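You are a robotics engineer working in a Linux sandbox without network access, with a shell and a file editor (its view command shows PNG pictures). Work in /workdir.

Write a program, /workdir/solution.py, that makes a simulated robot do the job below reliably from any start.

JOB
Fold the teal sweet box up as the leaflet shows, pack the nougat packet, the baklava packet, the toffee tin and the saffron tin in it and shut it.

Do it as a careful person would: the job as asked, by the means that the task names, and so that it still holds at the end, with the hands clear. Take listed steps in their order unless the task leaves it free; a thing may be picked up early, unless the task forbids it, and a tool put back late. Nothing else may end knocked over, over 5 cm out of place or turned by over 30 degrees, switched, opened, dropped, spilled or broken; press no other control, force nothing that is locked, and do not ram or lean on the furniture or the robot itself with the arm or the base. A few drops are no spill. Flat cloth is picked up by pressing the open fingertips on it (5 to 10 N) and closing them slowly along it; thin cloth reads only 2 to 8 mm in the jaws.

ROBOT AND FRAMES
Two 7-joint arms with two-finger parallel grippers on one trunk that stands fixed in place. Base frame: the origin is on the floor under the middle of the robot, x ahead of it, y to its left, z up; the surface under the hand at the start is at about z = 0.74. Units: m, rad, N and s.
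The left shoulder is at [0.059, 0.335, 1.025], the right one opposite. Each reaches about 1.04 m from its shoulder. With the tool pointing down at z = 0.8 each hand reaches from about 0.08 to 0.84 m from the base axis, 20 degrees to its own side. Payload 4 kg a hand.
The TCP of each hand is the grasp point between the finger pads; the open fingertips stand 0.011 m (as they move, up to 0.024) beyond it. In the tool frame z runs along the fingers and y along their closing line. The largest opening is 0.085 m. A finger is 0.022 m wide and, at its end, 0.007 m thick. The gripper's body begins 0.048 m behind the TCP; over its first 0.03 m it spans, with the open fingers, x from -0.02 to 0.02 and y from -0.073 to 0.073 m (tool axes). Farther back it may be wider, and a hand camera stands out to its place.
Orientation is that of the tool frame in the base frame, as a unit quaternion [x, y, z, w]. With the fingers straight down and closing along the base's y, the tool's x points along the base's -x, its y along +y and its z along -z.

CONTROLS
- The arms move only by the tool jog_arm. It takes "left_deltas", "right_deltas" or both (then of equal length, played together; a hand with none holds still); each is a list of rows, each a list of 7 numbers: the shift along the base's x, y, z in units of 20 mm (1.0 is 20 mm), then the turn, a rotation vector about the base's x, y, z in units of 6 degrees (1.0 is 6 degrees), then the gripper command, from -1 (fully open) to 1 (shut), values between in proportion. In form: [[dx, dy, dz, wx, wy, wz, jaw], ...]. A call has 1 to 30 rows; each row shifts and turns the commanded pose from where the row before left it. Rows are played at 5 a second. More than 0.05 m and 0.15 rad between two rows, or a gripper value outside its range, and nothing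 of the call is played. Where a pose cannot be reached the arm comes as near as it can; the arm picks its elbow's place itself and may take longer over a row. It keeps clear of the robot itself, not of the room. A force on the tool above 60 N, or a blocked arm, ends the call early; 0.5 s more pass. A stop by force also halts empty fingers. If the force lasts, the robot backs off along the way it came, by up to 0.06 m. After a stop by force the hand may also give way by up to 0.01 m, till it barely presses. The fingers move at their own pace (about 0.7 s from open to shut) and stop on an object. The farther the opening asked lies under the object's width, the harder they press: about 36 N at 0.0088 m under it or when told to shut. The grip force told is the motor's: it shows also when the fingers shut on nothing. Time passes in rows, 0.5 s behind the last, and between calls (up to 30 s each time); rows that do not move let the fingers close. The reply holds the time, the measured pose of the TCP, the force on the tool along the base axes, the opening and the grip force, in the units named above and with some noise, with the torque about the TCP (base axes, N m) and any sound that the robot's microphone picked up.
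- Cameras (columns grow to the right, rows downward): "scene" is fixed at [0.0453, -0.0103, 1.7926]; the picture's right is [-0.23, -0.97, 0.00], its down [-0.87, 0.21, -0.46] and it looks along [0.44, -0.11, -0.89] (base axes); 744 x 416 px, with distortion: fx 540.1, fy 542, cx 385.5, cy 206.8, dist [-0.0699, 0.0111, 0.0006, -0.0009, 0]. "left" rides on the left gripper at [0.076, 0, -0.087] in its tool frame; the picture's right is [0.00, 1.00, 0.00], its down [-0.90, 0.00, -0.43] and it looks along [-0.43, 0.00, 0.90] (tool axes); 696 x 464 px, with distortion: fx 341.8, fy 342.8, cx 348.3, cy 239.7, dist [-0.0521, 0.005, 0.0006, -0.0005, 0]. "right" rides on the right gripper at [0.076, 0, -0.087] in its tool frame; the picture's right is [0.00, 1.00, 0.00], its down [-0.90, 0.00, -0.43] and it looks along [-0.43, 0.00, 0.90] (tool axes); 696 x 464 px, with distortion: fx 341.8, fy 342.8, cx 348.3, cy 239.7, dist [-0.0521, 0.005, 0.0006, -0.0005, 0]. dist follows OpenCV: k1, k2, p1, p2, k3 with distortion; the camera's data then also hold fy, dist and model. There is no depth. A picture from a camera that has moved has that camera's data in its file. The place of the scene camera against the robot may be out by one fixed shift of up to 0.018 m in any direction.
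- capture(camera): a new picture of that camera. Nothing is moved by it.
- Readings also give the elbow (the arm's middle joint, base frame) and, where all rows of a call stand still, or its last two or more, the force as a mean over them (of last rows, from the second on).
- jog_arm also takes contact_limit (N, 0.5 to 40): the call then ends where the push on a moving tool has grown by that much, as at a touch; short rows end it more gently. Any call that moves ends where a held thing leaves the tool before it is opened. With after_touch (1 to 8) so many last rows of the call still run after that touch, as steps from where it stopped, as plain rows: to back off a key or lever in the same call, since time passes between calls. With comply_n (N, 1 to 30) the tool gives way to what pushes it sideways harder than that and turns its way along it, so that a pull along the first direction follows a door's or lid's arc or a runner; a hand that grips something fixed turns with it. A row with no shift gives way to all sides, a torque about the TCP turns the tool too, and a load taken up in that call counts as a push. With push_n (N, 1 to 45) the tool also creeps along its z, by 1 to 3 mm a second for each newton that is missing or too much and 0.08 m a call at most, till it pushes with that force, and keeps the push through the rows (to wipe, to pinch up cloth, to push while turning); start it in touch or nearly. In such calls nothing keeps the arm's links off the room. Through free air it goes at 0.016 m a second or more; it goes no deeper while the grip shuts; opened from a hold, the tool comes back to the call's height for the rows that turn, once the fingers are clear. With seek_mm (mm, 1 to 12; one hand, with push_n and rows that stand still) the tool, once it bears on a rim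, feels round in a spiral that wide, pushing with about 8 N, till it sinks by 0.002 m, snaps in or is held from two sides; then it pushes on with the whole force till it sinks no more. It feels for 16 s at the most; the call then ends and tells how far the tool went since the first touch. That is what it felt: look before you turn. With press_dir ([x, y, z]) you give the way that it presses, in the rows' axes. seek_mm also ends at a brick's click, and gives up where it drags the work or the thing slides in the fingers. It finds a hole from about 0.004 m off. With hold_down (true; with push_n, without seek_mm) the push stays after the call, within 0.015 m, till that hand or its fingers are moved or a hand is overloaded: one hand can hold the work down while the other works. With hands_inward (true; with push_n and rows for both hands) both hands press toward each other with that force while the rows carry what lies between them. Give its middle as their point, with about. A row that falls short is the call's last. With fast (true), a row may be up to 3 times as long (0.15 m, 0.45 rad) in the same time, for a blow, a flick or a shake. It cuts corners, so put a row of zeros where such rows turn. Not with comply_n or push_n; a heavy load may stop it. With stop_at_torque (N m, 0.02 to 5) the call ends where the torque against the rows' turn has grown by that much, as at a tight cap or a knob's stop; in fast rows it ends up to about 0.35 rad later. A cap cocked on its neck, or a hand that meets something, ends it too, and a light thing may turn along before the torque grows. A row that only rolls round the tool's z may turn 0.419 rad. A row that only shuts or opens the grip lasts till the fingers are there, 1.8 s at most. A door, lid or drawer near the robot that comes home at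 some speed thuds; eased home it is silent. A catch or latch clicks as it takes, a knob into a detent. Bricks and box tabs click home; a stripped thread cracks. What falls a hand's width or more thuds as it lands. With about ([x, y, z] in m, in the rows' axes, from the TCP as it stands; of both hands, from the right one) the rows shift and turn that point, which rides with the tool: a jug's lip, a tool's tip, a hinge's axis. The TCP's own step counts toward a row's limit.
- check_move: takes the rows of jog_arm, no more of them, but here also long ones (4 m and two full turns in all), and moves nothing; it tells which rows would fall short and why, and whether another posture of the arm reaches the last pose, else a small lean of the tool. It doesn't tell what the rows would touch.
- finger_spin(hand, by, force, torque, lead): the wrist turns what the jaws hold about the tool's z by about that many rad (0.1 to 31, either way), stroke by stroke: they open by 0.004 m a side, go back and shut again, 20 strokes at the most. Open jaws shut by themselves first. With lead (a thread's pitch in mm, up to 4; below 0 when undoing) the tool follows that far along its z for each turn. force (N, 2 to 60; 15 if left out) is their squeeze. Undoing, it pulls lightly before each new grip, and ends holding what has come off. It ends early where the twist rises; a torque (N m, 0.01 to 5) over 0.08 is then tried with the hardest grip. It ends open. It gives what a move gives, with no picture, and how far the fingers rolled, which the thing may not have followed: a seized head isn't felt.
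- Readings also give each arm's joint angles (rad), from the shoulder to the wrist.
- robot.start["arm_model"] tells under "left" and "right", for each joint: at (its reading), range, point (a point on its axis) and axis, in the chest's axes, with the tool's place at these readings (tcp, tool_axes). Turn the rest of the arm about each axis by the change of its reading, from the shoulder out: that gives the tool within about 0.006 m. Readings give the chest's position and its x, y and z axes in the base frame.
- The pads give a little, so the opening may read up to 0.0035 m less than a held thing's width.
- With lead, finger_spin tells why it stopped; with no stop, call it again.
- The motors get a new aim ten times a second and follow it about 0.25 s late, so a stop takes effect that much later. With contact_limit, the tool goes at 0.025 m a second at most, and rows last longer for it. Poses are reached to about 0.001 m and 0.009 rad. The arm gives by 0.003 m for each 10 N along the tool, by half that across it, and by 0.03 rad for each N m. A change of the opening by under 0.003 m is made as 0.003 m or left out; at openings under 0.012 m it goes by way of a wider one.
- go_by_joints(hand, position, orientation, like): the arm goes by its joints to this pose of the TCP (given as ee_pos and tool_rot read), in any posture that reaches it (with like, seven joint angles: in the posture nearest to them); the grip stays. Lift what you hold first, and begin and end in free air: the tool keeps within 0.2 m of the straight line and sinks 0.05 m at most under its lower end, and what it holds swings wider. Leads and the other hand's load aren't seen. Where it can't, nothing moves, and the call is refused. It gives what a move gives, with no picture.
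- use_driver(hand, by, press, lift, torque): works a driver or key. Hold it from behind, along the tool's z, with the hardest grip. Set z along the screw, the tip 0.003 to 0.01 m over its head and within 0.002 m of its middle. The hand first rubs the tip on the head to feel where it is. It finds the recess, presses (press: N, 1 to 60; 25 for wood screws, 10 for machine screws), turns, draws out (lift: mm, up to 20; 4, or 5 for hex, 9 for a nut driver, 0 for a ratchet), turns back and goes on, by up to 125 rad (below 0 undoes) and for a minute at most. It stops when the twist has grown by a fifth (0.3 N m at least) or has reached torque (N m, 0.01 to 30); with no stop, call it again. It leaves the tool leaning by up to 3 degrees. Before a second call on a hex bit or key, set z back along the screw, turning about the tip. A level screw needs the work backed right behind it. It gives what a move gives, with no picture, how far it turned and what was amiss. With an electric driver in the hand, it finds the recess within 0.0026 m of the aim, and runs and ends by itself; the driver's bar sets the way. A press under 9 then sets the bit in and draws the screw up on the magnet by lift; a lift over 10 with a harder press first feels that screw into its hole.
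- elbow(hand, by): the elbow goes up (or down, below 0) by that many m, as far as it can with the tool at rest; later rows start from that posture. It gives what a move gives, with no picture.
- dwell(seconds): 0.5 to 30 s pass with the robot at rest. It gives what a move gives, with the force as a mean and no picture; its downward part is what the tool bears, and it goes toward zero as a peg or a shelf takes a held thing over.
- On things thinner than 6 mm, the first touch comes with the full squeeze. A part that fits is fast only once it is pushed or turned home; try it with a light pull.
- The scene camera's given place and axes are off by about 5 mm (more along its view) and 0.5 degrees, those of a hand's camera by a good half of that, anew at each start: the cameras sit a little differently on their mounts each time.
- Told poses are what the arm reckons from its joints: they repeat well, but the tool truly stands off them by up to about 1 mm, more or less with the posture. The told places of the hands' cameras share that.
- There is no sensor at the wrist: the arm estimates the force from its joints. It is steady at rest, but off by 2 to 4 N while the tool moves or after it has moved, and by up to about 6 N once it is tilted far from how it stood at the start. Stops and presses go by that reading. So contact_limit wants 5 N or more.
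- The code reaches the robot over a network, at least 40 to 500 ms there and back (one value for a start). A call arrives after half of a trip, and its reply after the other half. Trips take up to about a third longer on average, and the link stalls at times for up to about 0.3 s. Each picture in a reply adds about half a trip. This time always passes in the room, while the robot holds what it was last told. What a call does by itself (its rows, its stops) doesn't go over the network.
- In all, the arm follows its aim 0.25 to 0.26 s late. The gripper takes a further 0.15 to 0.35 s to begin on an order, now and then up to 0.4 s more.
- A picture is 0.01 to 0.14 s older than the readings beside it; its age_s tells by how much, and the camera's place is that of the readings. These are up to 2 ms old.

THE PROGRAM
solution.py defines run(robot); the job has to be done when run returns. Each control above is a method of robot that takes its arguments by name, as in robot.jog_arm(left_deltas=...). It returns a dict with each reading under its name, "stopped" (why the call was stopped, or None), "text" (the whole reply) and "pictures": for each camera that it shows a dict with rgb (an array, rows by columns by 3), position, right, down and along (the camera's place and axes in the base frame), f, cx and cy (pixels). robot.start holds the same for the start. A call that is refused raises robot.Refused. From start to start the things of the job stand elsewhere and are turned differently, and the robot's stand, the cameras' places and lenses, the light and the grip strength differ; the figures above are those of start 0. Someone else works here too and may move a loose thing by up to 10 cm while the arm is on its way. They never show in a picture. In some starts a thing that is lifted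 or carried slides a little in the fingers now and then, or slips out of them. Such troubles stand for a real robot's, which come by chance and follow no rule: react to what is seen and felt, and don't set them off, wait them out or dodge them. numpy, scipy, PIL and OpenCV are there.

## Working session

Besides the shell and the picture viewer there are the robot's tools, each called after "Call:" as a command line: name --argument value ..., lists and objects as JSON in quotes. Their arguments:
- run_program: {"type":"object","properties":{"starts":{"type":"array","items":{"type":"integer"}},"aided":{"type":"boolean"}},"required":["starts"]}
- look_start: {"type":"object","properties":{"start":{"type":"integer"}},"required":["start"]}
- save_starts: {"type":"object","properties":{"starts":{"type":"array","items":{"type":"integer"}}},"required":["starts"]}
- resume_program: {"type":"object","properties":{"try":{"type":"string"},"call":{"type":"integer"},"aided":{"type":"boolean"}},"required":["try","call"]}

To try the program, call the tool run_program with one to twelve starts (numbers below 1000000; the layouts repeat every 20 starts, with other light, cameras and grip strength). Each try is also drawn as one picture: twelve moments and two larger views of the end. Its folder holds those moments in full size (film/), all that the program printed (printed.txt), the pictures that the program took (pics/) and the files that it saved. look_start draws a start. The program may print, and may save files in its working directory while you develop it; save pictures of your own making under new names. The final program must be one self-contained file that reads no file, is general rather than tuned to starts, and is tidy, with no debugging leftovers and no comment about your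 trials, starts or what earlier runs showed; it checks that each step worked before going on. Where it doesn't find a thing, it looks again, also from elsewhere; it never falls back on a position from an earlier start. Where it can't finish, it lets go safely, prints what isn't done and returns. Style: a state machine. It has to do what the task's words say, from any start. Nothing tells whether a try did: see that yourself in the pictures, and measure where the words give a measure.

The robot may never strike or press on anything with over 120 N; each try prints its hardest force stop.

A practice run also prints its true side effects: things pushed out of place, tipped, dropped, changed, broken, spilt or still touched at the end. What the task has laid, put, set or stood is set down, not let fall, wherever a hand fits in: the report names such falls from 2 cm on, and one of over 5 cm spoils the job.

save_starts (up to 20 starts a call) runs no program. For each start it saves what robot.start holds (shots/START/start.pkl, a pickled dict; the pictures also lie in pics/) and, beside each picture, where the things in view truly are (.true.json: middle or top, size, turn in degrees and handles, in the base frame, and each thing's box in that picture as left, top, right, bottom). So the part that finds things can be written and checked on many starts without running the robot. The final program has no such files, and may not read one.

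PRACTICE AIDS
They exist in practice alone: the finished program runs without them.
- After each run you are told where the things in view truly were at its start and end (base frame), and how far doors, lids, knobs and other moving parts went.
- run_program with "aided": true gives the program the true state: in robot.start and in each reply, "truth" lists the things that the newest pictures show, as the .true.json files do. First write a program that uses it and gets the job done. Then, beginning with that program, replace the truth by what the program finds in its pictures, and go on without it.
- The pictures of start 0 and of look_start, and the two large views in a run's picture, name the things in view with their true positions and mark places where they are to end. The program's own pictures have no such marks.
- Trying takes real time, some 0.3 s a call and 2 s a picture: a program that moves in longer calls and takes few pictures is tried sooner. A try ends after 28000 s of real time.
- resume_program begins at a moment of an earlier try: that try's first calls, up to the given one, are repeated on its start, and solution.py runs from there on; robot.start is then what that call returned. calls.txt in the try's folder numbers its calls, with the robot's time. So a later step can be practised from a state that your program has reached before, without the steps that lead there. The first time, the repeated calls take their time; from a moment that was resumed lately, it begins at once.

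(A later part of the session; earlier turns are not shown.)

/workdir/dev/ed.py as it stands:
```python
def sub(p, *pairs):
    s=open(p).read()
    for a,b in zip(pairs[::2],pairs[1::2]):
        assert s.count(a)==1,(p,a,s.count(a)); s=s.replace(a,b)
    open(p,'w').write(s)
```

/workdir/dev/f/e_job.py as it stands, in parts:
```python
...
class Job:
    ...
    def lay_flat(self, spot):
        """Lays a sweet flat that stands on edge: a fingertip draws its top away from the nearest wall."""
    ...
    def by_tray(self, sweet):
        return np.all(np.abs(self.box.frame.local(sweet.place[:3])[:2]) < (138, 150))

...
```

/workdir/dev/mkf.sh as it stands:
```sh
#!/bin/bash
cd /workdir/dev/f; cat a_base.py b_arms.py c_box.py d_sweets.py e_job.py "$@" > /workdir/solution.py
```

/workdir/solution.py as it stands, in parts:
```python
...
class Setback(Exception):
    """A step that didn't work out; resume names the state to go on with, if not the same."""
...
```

```bash
cd /workdir/dev; cat f/a_base.py; cat f/d_sweets.py
```

```text
"""Folds the teal sweet box, packs the four sweets in it and shuts it.

Lengths are in mm and angles in degrees. The box frame has its origin under the
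middle of the box's base: u points away from the robot, v toward the box's front
wall (the robot's left) and w up. A hand's pose is the array
[u, v, w, spin, lean_u, lean_v, gap] and refers to the tip of the shut fingers.
"""
import re

import cv2
import numpy as np
from scipy.spatial.transform import Rotation

L, R = HANDS = ("left", "right")
SIGN = {L: 1, R: -1}
SHOULDER = {L: np.array([59.0, 335, 1025]), R: np.array([59.0, -335, 1025])}
USUAL_POSTURE = [0, 0.5, -0.5, 1.45, 0.3, 1.35, 2.4]   # joint angles (rad), with the elbow up
UP = np.array([0, 0, 1.0])
DOWN = np.diag([-1.0, 1.0, -1.0])
TIP = 24.5      # from the TCP to the tip of the shut fingers
WRIST = 334     # from that tip to the wrist
CARD = 3.0      # thickness of the card
KEEP = np.nan   # leaves a value of a pose as it is


def sind(a):
    return np.sin(np.radians(a))


def cosd(a):
    return np.cos(np.radians(a))


def turn(rotvec):
    return cv2.Rodrigues(np.radians(np.array(rotvec, float)))[0]


def at(u=KEEP, v=KEEP, w=KEEP, spin=KEEP, lean=(KEEP, KEEP), gap=KEEP):
    return np.array([u, v, w, spin, *lean, gap], float)


def shift(u=0, v=0, w=0, gap=0):
    return at(u, v, w, 0, (0, 0), gap)


STILL = at()


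def attitude(pose):
    return turn([-pose[5], pose[4], 0]) @ turn([0, 0, pose[3]]) @ DOWN


class Frame:
    """A level frame, given by its place and its turn in the base frame."""

    def __init__(self, x, y, z, yaw):
        self.origin, self.yaw, self.axes = np.array([x, y, z], float), yaw, turn([0, 0, yaw])

    def point(self, p):
        return np.asarray(p, float) @ self.axes.T + self.origin

    def local(self, p):
        return (np.asarray(p, float) - self.origin) @ self.axes

    def to_base(self, q):
        return at(*self.point(q[:3]), q[3] + self.yaw, self.axes[:2, :2] @ q[4:6], q[6])

    def from_base(self, q):
        return at(*self.local(q[:3]), q[3] - self.yaw, q[4:6] @ self.axes[:2, :2], q[6])



# ------------------------------------------------------------- seeing the sweets

# name -> size, how much a colour is that of its top, and its place (u, v) in the box
SWEETS = {
    "nougat packet": ((85, 42, 20), lambda r, g, b: (g - np.maximum(r, b) - 0.005) / 0.08, (35, -35)),
    "baklava packet": ((75, 46, 20), lambda r, g, b: (np.minimum(r - b, r - 2 * g + b) - 0.05) / 0.2, (-35, -36)),
    "toffee tin": ((52, 52, 19), lambda r, g, b: (np.minimum(r, 1.2 * g) - b - 0.25) / 0.2, (37, 42)),
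    "saffron tin": ((52, 52, 19), lambda r, g, b: (np.minimum(b - r, r - g) - 0.01) / 0.08, (-37, 39)),
}
WHITE_BACKED = "nougat packet"   # the others have their colour on all sides


def difference(one, other, shade):
    """How unlike two colours are, from 0 to 1; shade is the weight of their brightness."""
    a, b = one.mean(-1) + 20, other.mean(-1) + 20
    change = np.linalg.norm((one + 20) / a[..., None] - (other + 20) / b[..., None], axis=-1)
    change += shade * np.abs(a - b) / (a + b)
    return change / (change + 0.18)


def turned(points, places):
    """The points, turned as a sweet at each of those places is."""
    (x, y, z), yaw, slope = points.T, places[..., 3:4], places[..., 4:]
    x, z = x * cosd(slope) - z * sind(slope), x * sind(slope) + z * cosd(slope)
    return np.stack([x * cosd(yaw) - y * sind(yaw), x * sind(yaw) + y * cosd(yaw), z], -1)


class Sweet:
    """A packet or tin. Its place is the middle (x, y, z) of its top, its yaw and its slope, in the base frame."""

    def __init__(self, name):
        self.name, (self.size, self.tint, self.slot) = name, SWEETS[name]
        self.round = self.size[0] == self.size[1]
        if self.round:
            angles = np.arange(0, 360, 10)
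            outward = np.stack([cosd(angles), sind(angles)], 1)
            points = outward * self.size[0] / 2
        else:
            points, outward = rim(np.array(mirrored([(1, -1), (1, 1)])) * self.size[:2] / 2)
        self.points, self.outward = (np.pad(p[outward.any(1)], ((0, 0), (0, 1))) for p in (points, outward))
        self.place = None     # as last seen
        self.ruled_out = []   # places where a close look didn't show it

    def rim(self):
        """Points round its top, where it was last seen."""
        return self.place[:3] + turned(self.points, self.place)

    def cue(self, view, tumbled):
        """How much each pixel has the colour of the sweet's top or, if it has tumbled, of any side, from 0 to 1."""
        red, green, blue = cv2.split(cv2.GaussianBlur(view.rgb, (0, 0), 0.8) * view.balance)
        bright = cv2.max(red, cv2.max(green, blue)) + 25
        teal = cv2.dilate((view.tealness > 0.16).astype(np.uint8), np.ones((3, 3), np.uint8))
        cue = self.tint(red / bright, green / bright, blue / bright)
        if tumbled and self.name == WHITE_BACKED:
            pale = cv2.min(red, cv2.min(green, blue))
            cue = np.maximum(cue, 2 * (pale / (cv2.medianBlur(view.rgb[..., 1].astype(np.uint8), 151) + 1.0) - 1.05))
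        return (np.clip(cue, 0, 1) * (1 - teal)).astype(np.float32)

    def spots(self, views, middle, half, tumbled=False):
        """The likeliest places within half of middle, and how likely: patches of the colour on a plain ground."""
        step, colour, pattern, seen, half = 4, 0, 0, 0, half * np.ones(2)
        for view in views:
            visible = view.plan((view.hidden == 0).astype(np.float32), middle, half + 80, step)
            grey = np.log(view.plan(view.rgb[..., 1], middle, half + 80, step) + 30)
            colour += view.plan(self.cue(view, tumbled), middle, half + 80, step) * visible
            pattern += (np.abs(grey - cv2.medianBlur(grey, 5)) > 0.04) * visible
            seen += visible
        colour, pattern = colour / np.maximum(seen, 1), pattern / np.maximum(seen, 1)

        def ring(image):
            return 1.7 * cv2.blur(image, (39, 39)) - 0.7 * cv2.blur(image, (25, 25))
        plain = np.clip(1.6 - 4 * ring(pattern), 0, 1)
        match = ((cv2.GaussianBlur(colour, (0, 0), 3.6) - 2 * ring(colour)) * plain)[20:-20, 20:-20].copy()
        spots = []
        for _ in range(3):
            i, j = np.unravel_index(match.argmax(), match.shape)
            if match[i, j] > 0.04:
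                spots.append((middle + (i * step - half[0], j * step - half[1], 0), match[i, j]))
            cv2.circle(match, (int(j), int(i)), 15, 0, -1)
        return spots

    def tumbled_spot(self, views, middle, half):
        """Where the sweet likeliest is within half of middle, whichever side is up, or None."""
        spots = self.spots(views, middle, half, True)
        return spots[0][0] if spots and spots[0][1] > 0.08 else None

    def contrast(self, views, places, blur):
        """For each place, how clearly the pictures show the sweet's outline there, with a plain ground beyond it."""
        top, outward = places[:, None, :3] + turned(self.points, places), turned(self.outward, places)
        normal = turned(UP[None], places)
        clear = seen = 0
        for view in views:
            margin = max(blur, 1.3 * np.linalg.norm(view.place - top[0, 0]) / view.focal[0])
            sight = view.place - top
            edge = top - self.size[2] * normal * (np.sum(sight * outward, -1, keepdims=True) > 0)
            probes = (edge, -margin), (edge, margin), (edge, margin + 6), (top, -margin), (top, margin)
            pixels = [view.project(points + off * outward)[0] for points, off in probes]
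            inner, outer, beyond, on_top, off_top = (view.sample(view.rgb, p) for p in pixels)
            facing = np.sum(sight * normal, -1) > 0.25 * np.linalg.norm(sight, axis=-1)
            visible = facing & (view.sample(view.hidden, pixels[1], 1) == 0)
            score = 0.7 * (difference(inner, outer, 1.5) - difference(outer, beyond, 0))
            score += 0.3 * difference(on_top, off_top, 1.5)
            clear, seen = clear + (score * visible).mean(1), seen + visible.mean(1)
        return clear / np.maximum(seen, 0.6)

    def match(self, views, spot, yaws=range(-90, 90, 9), slope=0):
        """The place about that spot and slope where the outline fits best, and how well it fits."""
        best, stages = np.array([[*spot, 0, slope]]), (
            (7 if slope else 4, 3, [0], yaws, [0]),
            (1, 1.5, (-2, 0, 2), (-4, 0, 4), (-3, 0, 3)),
            (1, 0.75, [0], (-2, 0, 2), (-2, 0, 2)))
        for count, step, rises, turns, slopes in stages:
            if not slope:
                turns, slopes = [0] if self.round else turns, [0]
            shifts = np.arange(-count, count + 1) * step
            grid = np.stack(np.meshgrid(shifts, shifts, rises, turns, slopes), -1)
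            places = (best[:, None] + grid.reshape(-1, 5)).reshape(-1, 5)
            fits = self.contrast(views, places, max(0.75 * step, 1.2))
            best = places[np.argsort(-fits)[:12]]
        return best[0], fits.max()

    def suits(self, views, place):
        """Whether the top at that place may be this sweet's: glare can bleach it, but not give it another's colour."""
        points = place[:3] + turned(np.vstack([self.points * share for share in (0.2, 0.4, 0.6, 0.8)]), place)
        colours = []
        for view in views:
            pixels = view.project(points)[0][None]
            colours += list(view.sample(view.rgb, pixels)[view.sample(view.hidden, pixels, 1) == 0] * view.balance)
        if not colours:
            return False
        colour = np.mean(colours, 0)
        tints = {name: tint(*colour / (colour.max() + 25)) for name, (_, tint, _) in SWEETS.items()}
        return max(tints.values()) <= max(tints[self.name], 0.1)

    def candidates(self, views, middle, half, floor):
        spots = self.spots(views, np.array([*middle[:2], floor + self.size[2]]), half)
        if self.place is not None:
            spots.append(((*self.place[:2], floor + self.size[2]), 0.15))
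        return [(*self.match(views, spot), colour) for spot, colour in spots]

    def find(self, views, middle, half, floor):
        """Looks for the sweet, lying at the height floor within half of middle; gives its outline's fit, or 0."""
        found = [(fit * colour ** 0.3, fit, place) for place, fit, colour in self.candidates(views, middle, half, floor)
                 if self.suits(views, place)
                 and all(np.linalg.norm((place - other)[:2]) > 25 for other in self.ruled_out)]
        score, fit, place = max(found, key=lambda result: result[0], default=(0, 0, None))
        if score <= 0.21:
            return 0
        self.place = place
        return fit

    def match_leaning(self, views, spot, floor, uphill):
        """The best place about that spot, and its fit, with one end on the floor and the other propped up.

        A packet's outline is much the same either way round, so its raised end is taken to point about uphill.
        """
        found, yaws = [(None, 0)], range(-180, 180, 12) if self.round else uphill + np.arange(-72, 73, 12)
        for slope in range(15, 66, 10):
            height = floor + self.size[0] / 2 * sind(slope) + self.size[2] * cosd(slope)
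            middle = self.tumbled_spot(views, np.array([*spot[:2], height]), 32)
            if middle is not None:
                found.append(self.match(views, middle, yaws, slope))
        return max(found, key=lambda result: result[1])
```

```bash
cd /workdir/dev; grep -n "def " f/e_job.py
```

```text
15:def heading(angle):
44:    def __init__(self, robot):
54:    def run(self):
68:    def undone(self):
78:    def view(self, camera, reply):
84:    def views(self, cameras=CAMERAS):
87:    def look(self, expected=None, cameras=CAMERAS):
95:    def check_fold(self, least, resume=None):
103:    def travel(self, **ways):
117:    def approach(self, **ways):
126:    def back_off(self):
150:    def spot(self, sweet, views):
153:    def clear_lane(self, views, v_range, lanes):
162:    def stroke(self, edge, hold, steps):
167:    def land(self, edge, hold, gap):
183:    def break_crease(self, edge, hold, push):
194:    def fold_panel(self, name, edge, hold, push, over, rest, via=()):
213:    def fold_side(self, name, s, via=()):
218:    def fold_wing(self, name, s, via):
225:    def survey(self):
244:    def near_side(self):
248:    def far_side(self):
252:    def front_ears(self):
255:        def finger(s, angle):
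274:    def front_lane(self, views):
277:    def leaning(self, u, lean_u, *points):
281:    def inner_wall(self):
304:    def front_wall(self):
309:        def grip(wall, slope, along=20, gap=0):
327:    def check_pinch(self, hand, what):
331:    def side_grip(self, s, v):
335:    def roll_over(self):
339:        def around(s, pose):
342:        def pinch(s, pose, press):
347:        def release(pose):
350:        def press(*depths):
377:    def lock(self):
382:        def bite(inner, outer, w, lean=0):
385:        def finger(v, w, lean=(-10, -20)):
421:    def tray_hold(self):
427:    def back_ears(self):
430:        def finger(s, angle, off=15, w=24):
449:    def near_wing(self):
453:    def far_wing(self):
457:    def flap(self):
467:    def lid_slope(self):
471:    def lift_lid(self):
475:        def wing(angle, pull=0, gap=0, height=16):
492:    def behind_lid(self, angle, along, lean):
498:    def under_lid(self, angle):
504:    def wedge_way(self):
509:    def back_wall(self):
521:    def lookout(self, hand, u, v):
524:    def seek(self, sweet):
540:    def hand_for(self, spot):
548:    def obstacles(self, sweet):
553:    def lay_flat(self, spot):
562:    def in_tray(self, sweet):
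565:    def by_tray(self, sweet):
568:    def grasp_pose(self, hand, sweet, spin):
586:    def feel_down(self, hand, pose):
591:    def holds(self, hand):
595:    def let_go(self, hand):
600:    def floor_under(self, sweet):
603:    def close_in(self, hand, sweet):
620:    def close_in_on_tumbled(self, hand, sweet):
640:    def pick_up(self, hand, sweet):
657:    def bring(self, hand, sweet):
661:        def low(*points):
678:    def put_in(self, hand, sweet):
703:    def pack(self):
721:    def on_flap(lid, flap):
725:    def astride(self, lid, outer, gap=50):
731:    def lid_is_down(self, least):
735:    def tuck(self):
756:        def squeeze(steps, closer=0):
770:    def stand_back(self):
777:    def press_home(self):
791:    def reopen(self):
807:def run(robot):
```

```bash
cd /workdir/dev; sed -n 1,160p f/e_job.py; echo ......; sed -n 515,808p f/e_job.py
```

```text
# ----------------------------------------------------------------------- the job

CAMERAS = ("scene", L, R)
LOCKED = {"front wall": 89.4, "wall top": 90, "inner wall": 89.3, "near side": 89.2, "far side": 89.2,
          "near front ear": 89.6, "far front ear": 89.6}
BACK_CREASE = np.array([-91.8, CARD / 2])   # v and w of the back wall's crease
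LID_CREASE = np.array([-91.8, 49.4])        # and of the lid's, with the back wall upright
LID_LENGTH, WALL = 173, 47.9
MOST_SLOPE = 35                             # how far a hand leans with a sweet that is propped up
LOOKOUTS = (((50, 330), (50, -440)), ((-90, 390), (-90, -500)), ((130, 390), (130, -500)), ((0, 20), (-150, -300)))


def heading(angle):
    """The way (v, w) at that angle from the upright, toward the box's front."""
    return np.array([sind(angle), cosd(angle)])


class Job:
    """The state machine: each state does one step, checks it and returns the next state."""

    STEPS = {
        "survey": "finding the box",
        "near_side": "folding the near side up",
        "far_side": "folding the far side up",
        "front_ears": "folding the front ears in",
        "inner_wall": "creasing the inner wall",
        "front_wall": "creasing the front wall",
        "roll_over": "rolling the front wall over the ears",
        "lock": "locking the inner wall",
        "back_ears": "folding the back ears in",
        "near_wing": "folding the near wing",
        "far_wing": "folding the far wing",
        "flap": "folding the lid's flap",
        "lift_lid": "lifting the lid off the mat",
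        "back_wall": "raising the back wall",
        "pack": "packing the sweets",
        "tuck": "closing the lid and tucking its flap in",
        "press_home": "pressing the lid home",
        "reopen": "laying the lid back to close it anew",
    }

    def __init__(self, robot):
        self.robot, self.arms, self.box = robot, Arms(robot), Box()
        self.sweets = [Sweet(name) for name in SWEETS]
        self.unpacked = list(self.sweets)
        self.balances = {}
        self.folding = {}     # the crease angles that the step in hand should leave
        self.home = None      # where the box was first seen: the sweets lie to either side of it
        self.setbacks = dict.fromkeys(self.STEPS, 0)
        self.state = "survey"

    def run(self):
        while self.state:
            try:
                self.state = getattr(self, self.state)()
            except Setback as setback:
                print(f"Setback in {self.STEPS[self.state]}: {setback}")
                self.setbacks[self.state] += 1
                self.back_off()
                if self.setbacks[self.state] > (7 if self.state == "pack" else 4):
                    print("Not done: " + ", ".join(self.undone()))
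                    return
                self.state = setback.resume or self.state
        print("The box is folded, packed and shut.")

    def undone(self):
        steps = list(self.STEPS)
        for step in steps[steps.index("tuck" if self.state == "reopen" else self.state):-1]:
            if step == "pack":
                yield from (f"packing the {sweet.name}" for sweet in self.unpacked)
            else:
                yield self.STEPS[step]

    # Looking and getting about

    def view(self, camera, reply):
        view = View(camera, reply["pictures"][camera], limbs(self.arms.readings, camera))
        view.mount(self.box.state[MOUNT[camera]])
        view.balance = self.balances.get(camera, view.balance)
        return view

    def views(self, cameras=CAMERAS):
        return [self.view(camera, self.robot.capture(camera=camera)) for camera in cameras]

    def look(self, expected=None, cameras=CAMERAS):
        """Follows the box in new pictures, and returns them."""
        views = self.views(cameras)
        if not self.box.follow(views, expected or {}):
            raise Setback("the box isn't seen well")
        self.arms.frame = self.box.frame
        return views

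    def check_fold(self, least, resume=None):
        """Sees that the creases in hand have stayed bent, together by least degrees or more."""
        self.look(self.folding)
        names = list(self.folding)
        if sum(self.box[name] for name in names) < least:
            raise Setback(f"the {names[0]} didn't stay folded", resume)
        self.folding = {}

    def travel(self, **ways):
        """Lifts the hands clear of the box and takes them along these ways; the shorter way waits for the longer."""
        arms, plans = self.arms, {}
        for hand, way in ways.items():
            here = at(*arms.pose(hand)[:4], arms.pose(hand)[4:6])
            height = max(self.box.height_along([here, *way]) + 28, 75)
            across = [at(*pose[:2], max(pose[2], height), pose[3], pose[4:6], pose[6]) for pose in (here, *way)]
            plans[hand] = [here] + [arms.reachable(hand, pose, 0) for pose in across]
        count = max(map(len, plans.values()))
        arms.move(**{hand: plan[:2] + [STILL] * (count - len(plan)) + plan[2:] + [ways[hand][-1], STILL]
                     for hand, plan in plans.items()})
        for hand in ways:
            arms.sync(hand)

    def approach(self, **ways):
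        """Travels, and makes sure that the box is still where it was."""
        self.travel(**ways)
        before = self.box.state[:4].copy()
        views = self.look()
        if np.abs((self.box.state[:4] - before) * (1, 1, 0, 3)).max() > 12:
            raise Setback("the box has moved")
        return views

    def back_off(self):
        """Puts back what is carried, lets go of the box and draws both hands clear of it."""
        arms = self.arms
        for _ in range(2):
            try:
                if self.arms.carried:
                    (hand, pose), self.arms.carried = self.arms.carried, None
                    if self.holds(hand):
                        self.travel(**{hand: [arms.frame.from_base(pose) + shift(w=45)]})
                        self.feel_down(hand, arms.frame.from_base(pose))
                        self.let_go(hand)
                ways = {}
                for hand in HANDS:
                    here = arms.pose(hand)
                    gap = min(here[6] + 18, 85) if here[6] > arms.aim(hand)[6] + 1.5 else KEEP
                    back = here[:3] - attitude(here)[:, 2] * max(0, min(90, 200 - here[2]))
                    back = arms.reachable(hand, at(*back, lean=here[4:6]), 0)
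                    ways[hand] = [at(*here[:3]), at(gap=gap), STILL, STILL, STILL, back]
                arms.move(**ways)
                self.look(self.folding)
                return
            except Setback as setback:
                print(f"While backing off: {setback}")

    def spot(self, sweet, views):
        return sweet.find(views, self.home.point([-10, -60, 0]), (252, 600), self.box.state[2] - 2)

    def clear_lane(self, views, v_range, lanes):
        """The first of these u at which no sweet lies in a finger's way over that range of v."""
        known = [sweet for sweet in self.sweets if self.spot(sweet, views) or sweet.place is not None]
        rims = np.vstack([np.full((1, 3), 1e3), *(self.box.frame.local(sweet.rim()) for sweet in known)])
        along = np.maximum(np.maximum(v_range[0] - rims[:, 1], rims[:, 1] - v_range[1]), 0)
        return max(lanes, key=lambda u: min(np.hypot(rims[:, 0] - u, along).min(), 28))

    # Folding a panel that lies flat
......
        arms.go(R, *rise[::-1][:4], self.under_lid(34), self.under_lid(34) + shift(0, -50, 40))
        self.check_fold(24, "lift_lid")
        return "pack"

    # Packing

    def lookout(self, hand, u, v):
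        return self.arms.reachable(hand, at(u, v, 250, SIGN[hand] * 190, (0, 0), 0))

    def seek(self, sweet):
        """Finds the sweet, looking from ever new places."""
        for left, right in LOOKOUTS:
            self.travel(left=[self.lookout(L, *left)], right=[self.lookout(R, *right)])
            views = self.look()
            if self.spot(sweet, views):
                return
        sweet.ruled_out.clear()
        spot = sweet.tumbled_spot(views, self.arms.frame.point([0, 0, 28]), (140, 260))
        if spot is not None:
            sweet.place = np.array([*spot, 0, 0])
            if self.spot(sweet, views) or self.by_tray(sweet):
                return
            self.lay_flat(spot)
        raise Setback(f"the {sweet.name} isn't seen lying flat")

    def hand_for(self, spot):
        """The hand that is nearer to that spot, with the other one out of its way."""
        arms = self.arms
        hand, other = sorted(HANDS, key=lambda hand: arms.stretch(hand, at(*arms.frame.local(spot), 0, (0, 0))))
        if abs(arms.pose(other)[1]) < 310:
            self.travel(**{other: [self.lookout(other, *LOOKOUTS[0][HANDS.index(other)])]})
        return hand

    def obstacles(self, sweet):
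        """Points along the edges of the box and of the other sweets."""
        others = [other.rim() for other in self.sweets if other is not sweet and other.place is not None]
        return np.vstack([self.box.rims(), *map(self.arms.frame.local, others)])

    def lay_flat(self, spot):
        """Lays a sweet flat that stands on edge: a fingertip draws its top away from the nearest wall."""
        arms, hand = self.arms, self.hand_for(spot)
        top = arms.reachable(hand, at(*arms.frame.local(spot)[:2], 10, SIGN[hand] * 190, (0, 0), 0), 260, 15)
        self.travel(**{hand: [top + shift(w=68)]})
        self.feel_down(hand, top)
        arms.go(hand, arms.aim(hand) + shift(*36 * away_from(self.box.rims(), top), -3.5), STILL, step=8)
        arms.go(hand, at(w=110))

    def in_tray(self, sweet):
        return np.all(np.abs(self.box.frame.local(sweet.rim())[:, :2]) < (100, 95))

    def by_tray(self, sweet):
        return np.all(np.abs(self.box.frame.local(sweet.place[:3])[:2]) < (138, 150))

    def grasp_pose(self, hand, sweet, spin):
        """The open jaws round the sweet, leaning with it: as near to that spin as leaves the hand room."""
        arms, obstacles = self.arms, self.obstacles(sweet)
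        u, v, _ = arms.frame.local(sweet.place[:3] - sweet.size[2] * turned(UP, sweet.place)[0])
        yaw, slope = sweet.place[3] - arms.frame.yaw, sweet.place[4]
        floor = CARD * self.in_tray(sweet) + sweet.size[0] / 2 * sind(slope)
        downhill = -min(slope, MOST_SLOPE) * np.array([cosd(yaw), sind(yaw)])
        across = [a for a in np.add(SIGN[hand] * yaw % 180, (-180, 0, 180)) if -20 <= a <= 320]
        options = []
        for option in SIGN[hand] * np.array(range(0, 301, 30) if sweet.round and not slope else across):
            lean = arms.reachable(hand, at(u, v, 0, option, downhill), 260, 15)[4:6]
            pose = standing(u, v, floor, option, lean, sweet.size[1])
            for opening, ease in ((28, 2.8), (12, 1.2), (7, -2)):
                clear = room(pose + shift(gap=opening), obstacles)
                merit = min(3 * clear, clear, 8) + ease - abs(option - spin) / 100 - 30 * abs(attitude(pose)[2, 1])
                options.append((merit, pose + shift(gap=opening)))
        return max(options, key=lambda option: option[0])[1]

    def feel_down(self, hand, pose):
        """Lowers the hand to the pose, or till it meets something; tells how far it stays above the pose."""
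        self.arms.go(hand, pose, contact_limit=7)
        return self.arms.pose(hand)[2] - pose[2]

    def holds(self, hand):
        arms = self.arms
        return arms.readings[hand + "_gripper_force"] > 2 or arms.gap(hand) > arms.aim(hand)[6] + 1.5

    def let_go(self, hand):
        arms = self.arms
        arms.carried = None
        arms.go(hand, at(gap=arms.aim(hand)[6] + 12), STILL, STILL, STILL, at(w=110))

    def floor_under(self, sweet):
        return self.box.state[2] + (CARD if self.in_tray(sweet) else -2)

    def close_in(self, hand, sweet):
        """Brings the open jaws over the sweet by ever closer looks; gives the pose that has them round it."""
        grasp = self.grasp_pose(hand, sweet, SIGN[hand] * 250)
        for height in (100, 55, 55, 55):
            self.travel(**{hand: [grasp + shift(w=height)]})
            before, spin = sweet.place, grasp[3]
            fit = sweet.find(self.views([hand]), before, 132, self.floor_under(sweet))
            if self.by_tray(sweet) and (not fit or fit < 0.46 and height < 100):
                return self.close_in_on_tumbled(hand, sweet)
            if not fit:
                sweet.ruled_out.append(before)
                raise Setback(f"the {sweet.name} isn't where it was seen")
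            grasp = self.grasp_pose(hand, sweet, spin)
            if height < 100 and np.linalg.norm((sweet.place - before)[:2]) < 10 and abs(grasp[3] - spin) < 15:
                return grasp
        raise Setback(f"the {sweet.name} keeps moving")

    def close_in_on_tumbled(self, hand, sweet):
        """Looks from above at a sweet that doesn't lie flat: one that leans is taken so, one on edge is laid flat."""
        frame, floor = self.arms.frame, self.floor_under(sweet)
        self.travel(**{hand: [self.lookout(hand, *frame.local(sweet.place[:3])[:2]) - shift(w=60)]})
        views = self.views(("scene", hand))
        spot = sweet.tumbled_spot(views, np.array([*sweet.place[:2], floor + 32]), 40)
        if spot is None:
            sweet.ruled_out.append(sweet.place)
            raise Setback(f"the {sweet.name} isn't where it was seen")
        u, v = -away_from(self.obstacles(sweet), frame.local(spot))
        place, fit = sweet.match_leaning(views, spot, floor, frame.yaw + np.degrees(np.arctan2(v, u)))
        # Where the pictures leave it in doubt, the two ways take turns.
        if fit < (0.4 if self.setbacks["pack"] % 2 else 0.53):
            self.lay_flat(spot)
            raise Setback(f"the {sweet.name} doesn't lie flat")
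        sweet.place = place
        grasp = self.grasp_pose(hand, sweet, SIGN[hand] * 250)
        self.travel(**{hand: [grasp + shift(w=55)]})
        return grasp

    def pick_up(self, hand, sweet):
        arms, width = self.arms, sweet.size[1]
        grasp = self.close_in(hand, sweet)
        arms.go(hand, grasp + shift(w=30 + 25 * self.in_tray(sweet)), STILL)
        above = self.feel_down(hand, grasp)
        if above > 25:
            raise Setback(f"something is in the way to the {sweet.name}")
        if above > 2:
            grasp[2] += above + 2
        grasp[6] = width - 3.5
        arms.go(hand, grasp + shift(gap=min(11, arms.aim(hand)[6] - grasp[6])), grasp, STILL, STILL)
        arms.carried = hand, arms.frame.to_base(grasp)
        arms.go(hand, grasp + shift(w=30), STILL)
        if not self.holds(hand):
            sweet.place = None
            raise Setback(f"the fingers didn't get the {sweet.name}")

    def bring(self, hand, sweet):
        """Carries the sweet up to the tray low over the table, as the table's edge is near."""
        arms = self.arms

        def low(*points):
            way = [arms.reachable(hand, at(u, v, 36, spin, (0, 0)), 260, 15) for u, v, spin in points]
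            arms.go(hand, *way, step=34)
        u, v, _, spin = arms.aim(hand)[:4]
        if sweet.place[4]:
            return arms.go(hand, arms.reachable(hand, at(u, v, 100, spin, (0, 0)), 260, 15))
        if hand == L and v > 160:
            low((np.clip(u, -60, 60), 160, 270))
        if hand == R and v < -330:
            # Only with its narrow side toward it does the hand get past the raised lid.
            low((max(u, -110), min(v, -445), spin))
            arms.go(R, at(spin=-45), swing=20)
            low((-149, -400, -35), (-149, -365, -18))
        u, v, _, spin = arms.aim(hand)[:4]
        if u < -100 and v < -150 and abs(spin) < 35:
            low(*[(-149, stop, np.clip(spin, -18, 18)) for stop in (v, sweet.slot[1])])

    def put_in(self, hand, sweet):
        arms, spin = self.arms, 270 if hand == L else -90
        droop = sweet.size[0] / 2 * sind(max(sweet.place[4] - MOST_SLOPE, 0))
        self.bring(hand, sweet)
        for _ in range(3):
            lean = arms.reachable(hand, arms.leant_aside(hand, at(*sweet.slot, 110, spin, (0, 0)), 20))[4:6]
            place = standing(*sweet.slot, CARD, spin, lean, arms.aim(hand)[6])
            self.travel(**{hand: [place + shift(w=72)]})
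            if not self.holds(hand):
                raise Setback(f"the {sweet.name} slipped out")
            before = arms.frame
            _, view = self.look(cameras=("scene", hand))
            if np.linalg.norm(arms.frame.origin - before.origin) > 12:
                continue
            top = before.point([*sweet.slot, CARD + 70 + sweet.size[2]])
            seen, fit = sweet.match([view], top, [before.yaw + 90])
            place -= shift(v=(before.local(seen[:3])[1] - sweet.slot[1]) * (fit > 0.25))
            arms.go(hand, place + shift(w=66), STILL)
            if self.feel_down(hand, place - shift(w=1.5)) < 18 + droop:
                self.let_go(hand)
                top = arms.frame.point([*sweet.slot, CARD + sweet.size[2]])
                sweet.place = np.array([*top, arms.frame.yaw + 90, 0])
                return
        raise Setback(f"the {sweet.name} doesn't go into its place")

    def pack(self):
        """Packs one sweet. One that can't be had waits for the next, which may lie in its way."""
        arms, sweet = self.arms, self.unpacked[self.setbacks["pack"] // 4 % len(self.unpacked)]
        self.seek(sweet)
        hand = self.hand_for(sweet.place[:3])
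        self.pick_up(hand, sweet)
        self.put_in(hand, sweet)
        sweet.ruled_out.clear()
        middle = arms.frame.origin
        if not (sweet.find(self.views([hand]), middle, 92, middle[2] + CARD) and self.in_tray(sweet)):
            raise Setback(f"the {sweet.name} isn't seen in the box")
        self.unpacked.remove(sweet)
        self.setbacks["pack"] = 0
        return "pack" if self.unpacked else "tuck"

    # Shutting

    @staticmethod
    def on_flap(lid, flap):
        """A point (v, w) on the outside of the flap, at those angles of the lid and the flap."""
        return LID_CREASE + LID_LENGTH * heading(lid) + 25 * heading(lid + flap) + CARD / 2 * heading(lid + flap - 90)

    def astride(self, lid, outer, gap=50):
        """The left jaws astride the lid's end: one fingertip at outer (v, w), the other on the lid at that angle."""
        below = CARD / 2 - (outer - LID_CREASE) @ heading(lid - 90)
        lean = np.degrees(np.arcsin(below / gap)) + lid - 90
        return self.arms.reachable(L, jaws(0, *(outer + gap / 2 * heading(lean - 90)), 180, (0, lean), gap))

    def lid_is_down(self, least):
        """Whether the back wall stands, and it and the lid are together bent by least degrees."""
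        return self.box["back wall"] >= 78 and self.box["back wall"] + self.box["lid"] >= least

    def tuck(self):
        """The left jaws steer the lid's end and bend its flap in, while the right finger backs the wall."""
        arms = self.arms
        if self.lid_is_down(166):
            return "press_home"
        if self.lid_slope() < 9:
            raise Setback("the lid has sunk back on the mat", "lift_lid")
        if self.box["lid"] > 24:
            raise Setback("the lid's crease is bent already", "reopen")
        pushes = (75, 140, 28), (90, 140, 22), (110, 140, 20), (130, 140, 22), (145, 115, 25), (158, 70, 28)
        way = self.wedge_way() + [self.behind_lid(*push) for push in pushes]
        stop, brace = arms.reachable(L, at(0, 105, 14, 270, (0, 28), 0)), self.behind_lid(90, -6, 15)
        self.approach(left=[stop + shift(0, 35, 70)], right=[way[0] + shift(0, -35, 60)])
        self.folding = {"lid": 86, "back wall": 89, "flap": 90}
        arms.move(left=[stop + shift(v=10), stop], right=[way[0]])
        arms.go(R, *way[1:], STILL)
        first = self.astride(69, self.on_flap(69, 50))
        arms.go(L, stop + shift(v=14), stop + shift(0, 50, 60), at(v=160, w=135), first + shift(w=30), STILL,
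                first, STILL)
        arms.go(R, way[-1] + shift(0, -14, 20), brace + shift(0, -20, 45), brace + shift(v=-10), STILL, brace, STILL)

        def squeeze(steps, closer=0):
            poses = [(self.astride(lid, self.on_flap(lid, flap)), np.array([0, push, 0])) for lid, flap, push in steps]
            arms.move(left=[arms.loaded(L, pose, force) - shift(v=closer / 2) for pose, force in poses] + [STILL],
                      right=[arms.loaded(R, brace, -force) + shift(v=closer / 2) for _, force in poses], step=6)
            return (arms.pose(L) - poses[-1][0] - arms.pose(R) + brace)[1]
        slack = squeeze([(69.5, 62, 1.5), (70, 76, 3), (71, 90, 4), (72, 102, 4.5)])
        squeeze([(74, 105, 4.5), (76.5, 106, 4.5), (79, 102, 4.5)], np.clip(slack, -4, 4))
        arms.move(left=[self.astride(82, np.array([90, 57.5])), self.astride(85.5, np.array([94, 59])), STILL],
                  right=[brace], step=6)
        self.stand_back()
        if not self.lid_is_down(166):
            raise Setback("the lid sprang open", "reopen")
        return "press_home"

    def stand_back(self):
        arms = self.arms
        arms.move(left=[at(w=100), self.lookout(L, 40, 220) - shift(w=60)],
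                  right=[arms.aim(R) - shift(v=15), self.lookout(R, 40, -260) - shift(w=60)])
        arms.call(self.robot.dwell, seconds=1.5)
        self.look(self.folding)

    def press_home(self):
        arms = self.arms
        home = arms.reachable(L, at(0, 50, 46.5, 180, (0, 0), 0))
        self.approach(left=[home + shift(w=50)])
        self.folding = {"lid": 91, "back wall": 89, "flap": 88}
        arms.go(L, home, STILL, contact_limit=14)
        short = arms.pose(L)[2] - home[2]
        self.stand_back()
        if not self.lid_is_down(168):
            raise Setback("the lid didn't stay shut", "reopen")
        if short > 7:
            raise Setback("the lid doesn't go all the way down")
        return None

    def reopen(self):
        """Lays a lid that has sprung open flat again: with its crease bent, its wings would jam on the back ears."""
        arms, hold = self.arms, self.tray_hold()
        way = [arms.reachable(R, at(0, *(BACK_CREASE + 190 * heading(angle)), -270, (0, -6), 0))
               for angle in np.linspace(min(self.lid_slope() - 66, 35), -89, 8)]
        self.approach(left=[hold.above(20)], right=[way[0] + shift(w=70)])
        self.folding = {"back wall": 6, "lid": 10, "flap": 46}
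        arms.move(left=[hold.above(0), hold.against()], right=[STILL, way[0]])
        arms.go(R, *way[1:], STILL, STILL, way[-1] + shift(0, 15, 90), step=30)
        self.look(self.folding)
        self.folding = {}
        if self.box["lid"] > 24:
            raise Setback("the lid didn't stay down")
        return "tuck"


def run(robot):
    Job(robot).run()
```

```bash
cd /workdir/dev; cat f/b_arms.py
```

```text
class Setback(Exception):
    """A step that didn't work out; resume names the state to go on with, if not the same."""

    def __init__(self, why, resume=None):
        super().__init__(why)
        self.resume = resume


# --------------------------------------------------------------- moving the arms

class Arms:
    """Moves both hands through poses of the box frame."""

    def __init__(self, robot):
        self.robot, self.readings = robot, robot.start
        self.frame = Frame(0, 0, 0, 0)
        self.clicks = 0
        self.carried = None   # the hand that holds a sweet, and where it took it
        self.aims = {}
        for hand in HANDS:
            self.take_over(hand)

    def take_over(self, hand):
        """Aims the hand and its jaws at where they are."""
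        self.aims[hand] = at(gap=min(self.gap(hand), 85))
        self.sync(hand)

    def call(self, control, **arguments):
        try:
            self.readings = control(**arguments)
        except self.robot.Refused as refusal:
            raise Setback(f"the robot refused: {refusal}")
        self.clicks += self.readings["text"].count("click")

    def measured(self, hand):
        """The hand's pose in the base frame; the last joint tells which way round it has turned."""
        axes = Rotation.from_quat(self.readings[hand + "_tool_rot"]).as_matrix()
        back = -axes[:, 2]
        aside = np.hypot(*back[:2])
        lean = back[:2] / max(aside, 1e-9) * np.degrees(np.arctan2(aside, back[2]))
        spun = turn([-lean[1], lean[0], 0]).T @ axes @ DOWN
        spin = np.degrees(np.arctan2(spun[1, 0], spun[0, 0]))
        rough = SIGN[hand] * np.degrees(2.8 - self.readings[hand + "_joint angles"][6])
        spin += 360 * np.round((rough - spin) / 360)
        tip = np.array(self.readings[hand + "_ee_pos"]) * 1000 - TIP * back
        return at(*tip, spin, lean, self.readings[hand + "_finger_gap"] * 1000)

    def sync(self, hand):
        self.aims[hand][:6] = self.measured(hand)[:6]

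    def pose(self, hand):
        return self.frame.from_base(self.measured(hand))

    def aim(self, hand):
        return self.frame.from_base(self.aims[hand])

    def give(self, hand):
        """How far a load holds the tip off its aim."""
        return self.pose(hand)[:3] - self.aim(hand)[:3]

    def gap(self, hand):
        return self.readings[hand + "_finger_gap"] * 1000

    @staticmethod
    def row(start, end):
        before, after = attitude(start), attitude(end)
        travel = end[:3] - start[:3] - TIP * (after - before)[:, 2]
        rotation = np.degrees(Rotation.from_matrix(after @ before.T).as_rotvec())
        return [float(x) for x in (*(travel / 20), *(rotation / 6), np.clip(1 - end[6] / 42.5, -1, 1))]

    def spread(self, ways, step, swing, jaw):
        """The hands' poses row by row; step, swing and jaw limit a row's shift, turn and change of gap."""
        poses = {hand: [self.aim(hand)] for hand in ways}
        for i in range(max(map(len, ways.values()))):
            goals, rows = {}, 1
            for hand, way in ways.items():
                goal = way[i] if i < len(way) else STILL
                goals[hand] = np.where(np.isnan(goal), poses[hand][-1], goal)
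                change = goals[hand] - poses[hand][-1]
                spin, tilt = abs(change[3]), np.hypot(*change[4:6])
                need = max((np.linalg.norm(change[:3]) + 0.43 * tilt) / step,
                           (np.hypot(spin, tilt) + 0.4 * min(spin, tilt)) / swing, abs(change[6]) / jaw)
                rows = max(rows, int(np.ceil(need - 1e-6)))
            for hand, goal in goals.items():
                poses[hand] += list(np.linspace(poses[hand][-1], goal, rows + 1)[1:])
        return poses

    def move(self, left=(), right=(), step=44, swing=8, jaw=99, **options):
        """Plays the hands' waypoints in step with each other."""
        poses = self.spread({hand: way for hand, way in zip(HANDS, (left, right)) if len(way)}, step, swing, jaw)
        for i in range(0, max(map(len, poses.values())) - 1, 30):
            parts = {hand: [self.frame.to_base(pose) for pose in way[i:i + 31]] for hand, way in poses.items()}
            deltas = {hand + "_deltas": list(map(self.row, part, part[1:])) for hand, part in parts.items()}
            self.call(self.robot.jog_arm, **deltas, **options)
            self.aims.update({hand: part[-1] for hand, part in parts.items()})
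            stopped, aims = self.readings["stopped"], {hand: self.aim(hand) for hand in HANDS}
            if not stopped and "out of reach" not in self.readings["text"]:
                continue
            for hand in HANDS if stopped else poses:
                self.sync(hand)
            if stopped and "contact_limit" in options:
                return
            let_go = re.search(r"row (\d+).*held thing left", stopped or "")
            if let_go and not self.carried:
                # Shut fingers that only push a panel count as holding it, so the rest is played on.
                rest = {hand: poses.get(hand, [])[i + max(int(let_go[1]), 1):] or [aims[hand]] for hand in HANDS}
                return self.move(**rest, step=step, swing=swing, **options)
            raise Setback(stopped or "a pose is out of reach")

    def go(self, hand, *way, **options):
        self.move(**{hand: way}, **options)

    def untwist(self, hand):
        """A shoulder or wrist that stands the other way round soon meets a joint's end: brings the arm out of that."""
        joints = self.readings[hand + "_joint angles"]
        if max(abs(joints[0]), abs(joints[4])) > 1.5:
            self.call(self.robot.go_by_joints, hand=hand, position=list(self.readings[hand + "_ee_pos"]),
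                      orientation=list(self.readings[hand + "_tool_rot"]), like=USUAL_POSTURE)
            self.take_over(hand)

    def raise_elbows(self, *hands):
        """With the elbows up, the arms keep clear of each other over the box."""
        for hand in hands:
            self.call(self.robot.elbow, hand=hand, by=0.3)
            self.sync(hand)

    def stretch(self, hand, pose):
        """The distance from the shoulder to the wrist at that pose."""
        pose = self.frame.to_base(at(*pose[:3], 0, pose[4:6], 0))
        return np.linalg.norm(pose[:3] - WRIST * attitude(pose)[:, 2] - SHOULDER[hand])

    def reachable(self, hand, pose, least=300, most_lean=0):
        """The pose, leant toward or away from the robot as far as its reach asks."""
        pose = pose.copy()
        while self.stretch(hand, pose) > 720 and pose[4] > -40:
            pose[4] -= 1
        while self.stretch(hand, pose) < least and pose[4] < most_lean:
            pose[4] += 1
        return pose

    def leant_aside(self, hand, pose, most_lean):
        """The pose, leant toward the hand's own side as far as its reach asks."""
        pose = pose.copy()
        while self.stretch(hand, pose) > 712 and SIGN[hand] * pose[5] < most_lean:
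            pose[5] += SIGN[hand]
        return pose

    def compliance(self, hand, pose):
        """How many mm the tip gives for each N on it."""
        dx, dy = (self.frame.point(pose[:3]) - SHOULDER[hand])[:2] / 1000
        return np.array([[0.58, 0, 0.5 * dx], [0, 0.58, 0.4 * dy], [0.5 * dx, 0.4 * dy, 0.3 + dx * dx + dy * dy]])

    def loaded(self, hand, pose, force):
        """The aim that leaves the tip at pose under this force on it."""
        return pose - shift(*self.compliance(hand, pose) @ force)


def jaws(u, v, w, spin, lean, gap):
    """The pose that has the open fingertips on either side of (u, v, w)."""
    pose = at(u, v, w, spin, lean, gap)
    pose[:3] += attitude(pose)[:, 2] * (57.1 - np.sqrt(57.1 ** 2 - max(gap / 2 - 4.9, 0) ** 2))
    return pose


def standing(u, v, floor, spin, lean, gap):
    """The jaws about (u, v), with their lowest corner just off the floor."""
    x, y, _ = np.abs(attitude(at(spin=spin, lean=lean))[2])
    return jaws(u, v, floor + 2.5 + 11 * x + (gap / 2 + 7) * y, spin, lean, gap)


def room(pose, points):
    """How far the jaws, the body and the camera of a hand that comes down to that pose stay clear of the points."""
    x, y, z = ((points - pose[:3]) @ attitude(pose)).T
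    parts = ((0, 11, pose[6] / 2 + 10, 0), (0, 25, 73, 60), (60, 55, 40, 75))
    gaps = np.array([(abs(x - mid_x) - half_x, abs(y) - half_y, z + back) for mid_x, half_x, half_y, back in parts])
    return np.min(np.linalg.norm(np.maximum(gaps, 0), axis=1) + np.minimum(gaps.max(1), 0))


def away_from(points, spot):
    """The level way from the nearest of the points to the spot."""
    offsets = spot[:2] - points[:, :2]
    nearest = offsets[np.linalg.norm(offsets, axis=1).argmin()]
    return nearest / max(np.linalg.norm(nearest), 1e-6)


class Hold:
    """A shut hand that presses the box on the mat, leaning away from the other hand."""

    def __init__(self, arms, hand, u, v, lean=24, force=32, height=CARD):
        self.arms, self.hand = arms, hand
        self.pose = arms.reachable(hand, at(u, v, 0, SIGN[hand] * 270, (-8, SIGN[hand] * lean), 0), 480, 8)
        self.pose[2] = height + 11 * sind(lean) + 6 * abs(sind(self.pose[4]))
        self.force = min(force, 25 / arms.compliance(hand, self.pose)[2, 2])

    def above(self, w):
        return self.pose + shift(w=w)

    def against(self, push=(0, 0)):
        return self.arms.loaded(self.hand, self.pose, np.array([*push, self.force]))


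class Edge:
    """Poses of a fingertip that works on the free edge of a panel, length from its crease."""

    def __init__(self, arms, hand, crease, out, length, spin, half=11, overhang=1):
        self.arms, self.hand, self.length, self.spin = arms, hand, length, spin
        self.out, self.crease = np.array([*out, 0], float), np.array([*crease, 0], float)
        landing = self.crease + self.out * (length + half + 6)
        self.lean = arms.reachable(hand, at(*landing, spin, -self.out[:2] * overhang))[4:6]
        tilt = -np.dot(self.lean, out)
        self.half = half * cosd(tilt) + CARD * np.tan(np.radians(tilt))
        self.crease[2] = half * sind(tilt)

    def at(self, distance, w, gap=0):
        """The finger with its leading face that far outside the crease."""
        return at(*(self.crease + self.out * (distance + self.half) + UP * w), self.spin, self.lean, gap)

    def arc(self, angle, push, down=0):
        """The finger pushing along the panel at that angle, so that friction carries the edge."""
        along, across = self.out * cosd(angle) + UP * sind(angle), UP * cosd(angle) - self.out * sind(angle)
        pose = self.at(self.length * cosd(angle), self.length * sind(angle))
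        return self.arms.loaded(self.hand, pose, push * along - min(2, angle / 6) * across + down * UP)

    def rocked(self, pose, twist, roll):
        """The pose with the fingers a little apart, twisted so that one of them bears, and rolled along the edge."""
        change = at(*(self.out * 19 * abs(sind(twist)) + UP * roll / 3), twist, np.cross(UP, self.out)[:2] * roll, 24)
        return pose + change
```

```bash
cd /workdir/dev; cat ed.py; python3 - <<'E'
from ed import sub
sub('f/d_sweets.py','''        self.ruled_out = []   # places where a close look didn't show it
''','''        self.ruled_out = []   # places where a close look didn't show it
        self.misses = 0       # grasps in a row that didn't get it
''')
sub('f/e_job.py','''            if self.by_tray(sweet) and (not fit or fit < 0.46 and height < 100):''','''            if self.by_tray(sweet) and (sweet.misses or not fit or fit < 0.46 and height < 100):''')
sub('f/e_job.py','''        if fit < (0.4 if self.setbacks["pack"] % 2 else 0.53):
            self.lay_flat(spot)
            raise Setback(f"the {sweet.name} doesn't lie flat")''','''        if sweet.misses > 1 or fit < (0.4 if self.setbacks["pack"] % 2 else 0.53):
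            sweet.misses = 0
            self.lay_flat(spot)
            raise Setback(f"the {sweet.name} doesn't lie flat and free")''')
sub('f/e_job.py','''        if above > 25:
            raise Setback(f"something is in the way to the {sweet.name}")''','''        if above > 25:
            sweet.misses += 1
            raise Setback(f"something is in the way to the {sweet.name}")''')
sub('f/e_job.py','''            sweet.place = None
            raise Setback(f"the fingers didn't get the {sweet.name}")
''','''            sweet.place, sweet.misses = None, sweet.misses + 1
            raise Setback(f"the fingers didn't get the {sweet.name}")
        sweet.misses = 0
''')
sub('f/e_job.py','''        """Lays a sweet flat that stands on edge: a fingertip draws its top away from the nearest wall."""''','''        """Frees a sweet that stands on edge or lies against a wall: a fingertip draws its top away from the wall."""''')
sub('f/e_job.py','''        """Looks from above at a sweet that doesn't lie flat: one that leans is taken so, one on edge is laid flat."""''','''        """Looks from above at a sweet that has fallen by the tray: one that leans is taken so, another is laid flat."""''')
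E
./mkf.sh; awk 'length>120{print FILENAME": "FNR}' /workdir/solution.py; cat eq.py; cat fake2.py | head -80
```

```text
def sub(p, *pairs):
    s=open(p).read()
    for a,b in zip(pairs[::2],pairs[1::2]):
        assert s.count(a)==1,(p,a,s.count(a)); s=s.replace(a,b)
    open(p,'w').write(s)
"""Rows of the dry run, saved for comparing two builds."""
import sys,pickle
out=sys.argv.pop(1); ROWS=[]
src=open('/workdir/dev/fake2.py').read()
src=src.replace("os.chdir('/workdir/tmp')","os.chdir('/workdir/tmp'); _j=Fake.jog_arm\ndef _jj(s,**k): ROWS.append(k); return _j(s,**k)\nFake.jog_arm=_jj",1)
exec(src); pickle.dump(ROWS,open(out,'wb'))
"""Dry run with stubbed vision and contact: checks row limits and Python errors."""
import sys, os, importlib.util, numpy as np
src=open('/workdir/dev/fake.py').read(); exec(src[:src.index("os.chdir")])
os.chdir('/workdir/tmp')
for k in sys.argv[1:]:
    sp = importlib.util.spec_from_file_location('sol', os.environ.get('SOL','/workdir/solution.py')); m = importlib.util.module_from_spec(sp); sp.loader.exec_module(m)
    f = Fake(int(k)); T={t['name']:t for t in f.start['truth']}
    def follow(self, views, expected):
        t=T['teal sweet box']; self.state[:4]=t['centre'][0]*1000,t['centre'][1]*1000,744,t['yaw']%360-180
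        for n,a in expected.items(): self[n]=a
        return True
    m.Box.follow=follow; m.Box.search=lambda *a:None; m.Job.views=lambda s,c=m.CAMERAS:[f.capture(x) and None for x in c]; m.Box.grey_balance=lambda *a:None; m.Sweet.match=lambda s,v,spot,*a:(np.array([*spot,0]),0.5)
    give=m.Arms.give; m.Arms.give=lambda s,h: (lambda p:np.array([np.sign(p[0])*9*(abs(p[0])>100),9*np.sign(p[1]),0]))(s.pose(h))
    m.Job.check_pinch=lambda *a:None; m.Job.holds=lambda *a:True
    def find(s,*a): t=T[s.name]; s.place=s.place if np.size(a[2])==1 and a[2]<100 else np.array([t['centre'][0]*1000,t['centre'][1]*1000,764,t['yaw'],0][:4+hasattr(m,'turned')]); s.n=getattr(s,'n',0)+1; return True
    m.Sweet.find=find
    land=m.Job.land
    def land2(s,*a):
        s.box.end_calibration(); land(s,*a); a[0].crease[2]+=4
    m.Job.land=land2
    mv=m.Arms.move
    def mv2(s,*a,**k):
        mv(s,*a,**k); [ST.append((round(s.stretch(h,s.aim(h))),h[0],sys._getframe(2).f_code.co_name,round(s.aim(h)[3]))) for h in m.HANDS]; s.clicks+=abs(s.gap('left')-13)<0.1
    m.Arms.move=mv2
    ST=[]; m.run(f); print(k, 'ok', f.r['clock'], f.calls, min(ST), max(ST))
    if os.path.exists('log.txt'): print(''.join(l for l in open('log.txt') if not l.startswith(' ') or 'File' in l or 'Error' in l or '-v' in os.environ.get('V','')))
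```

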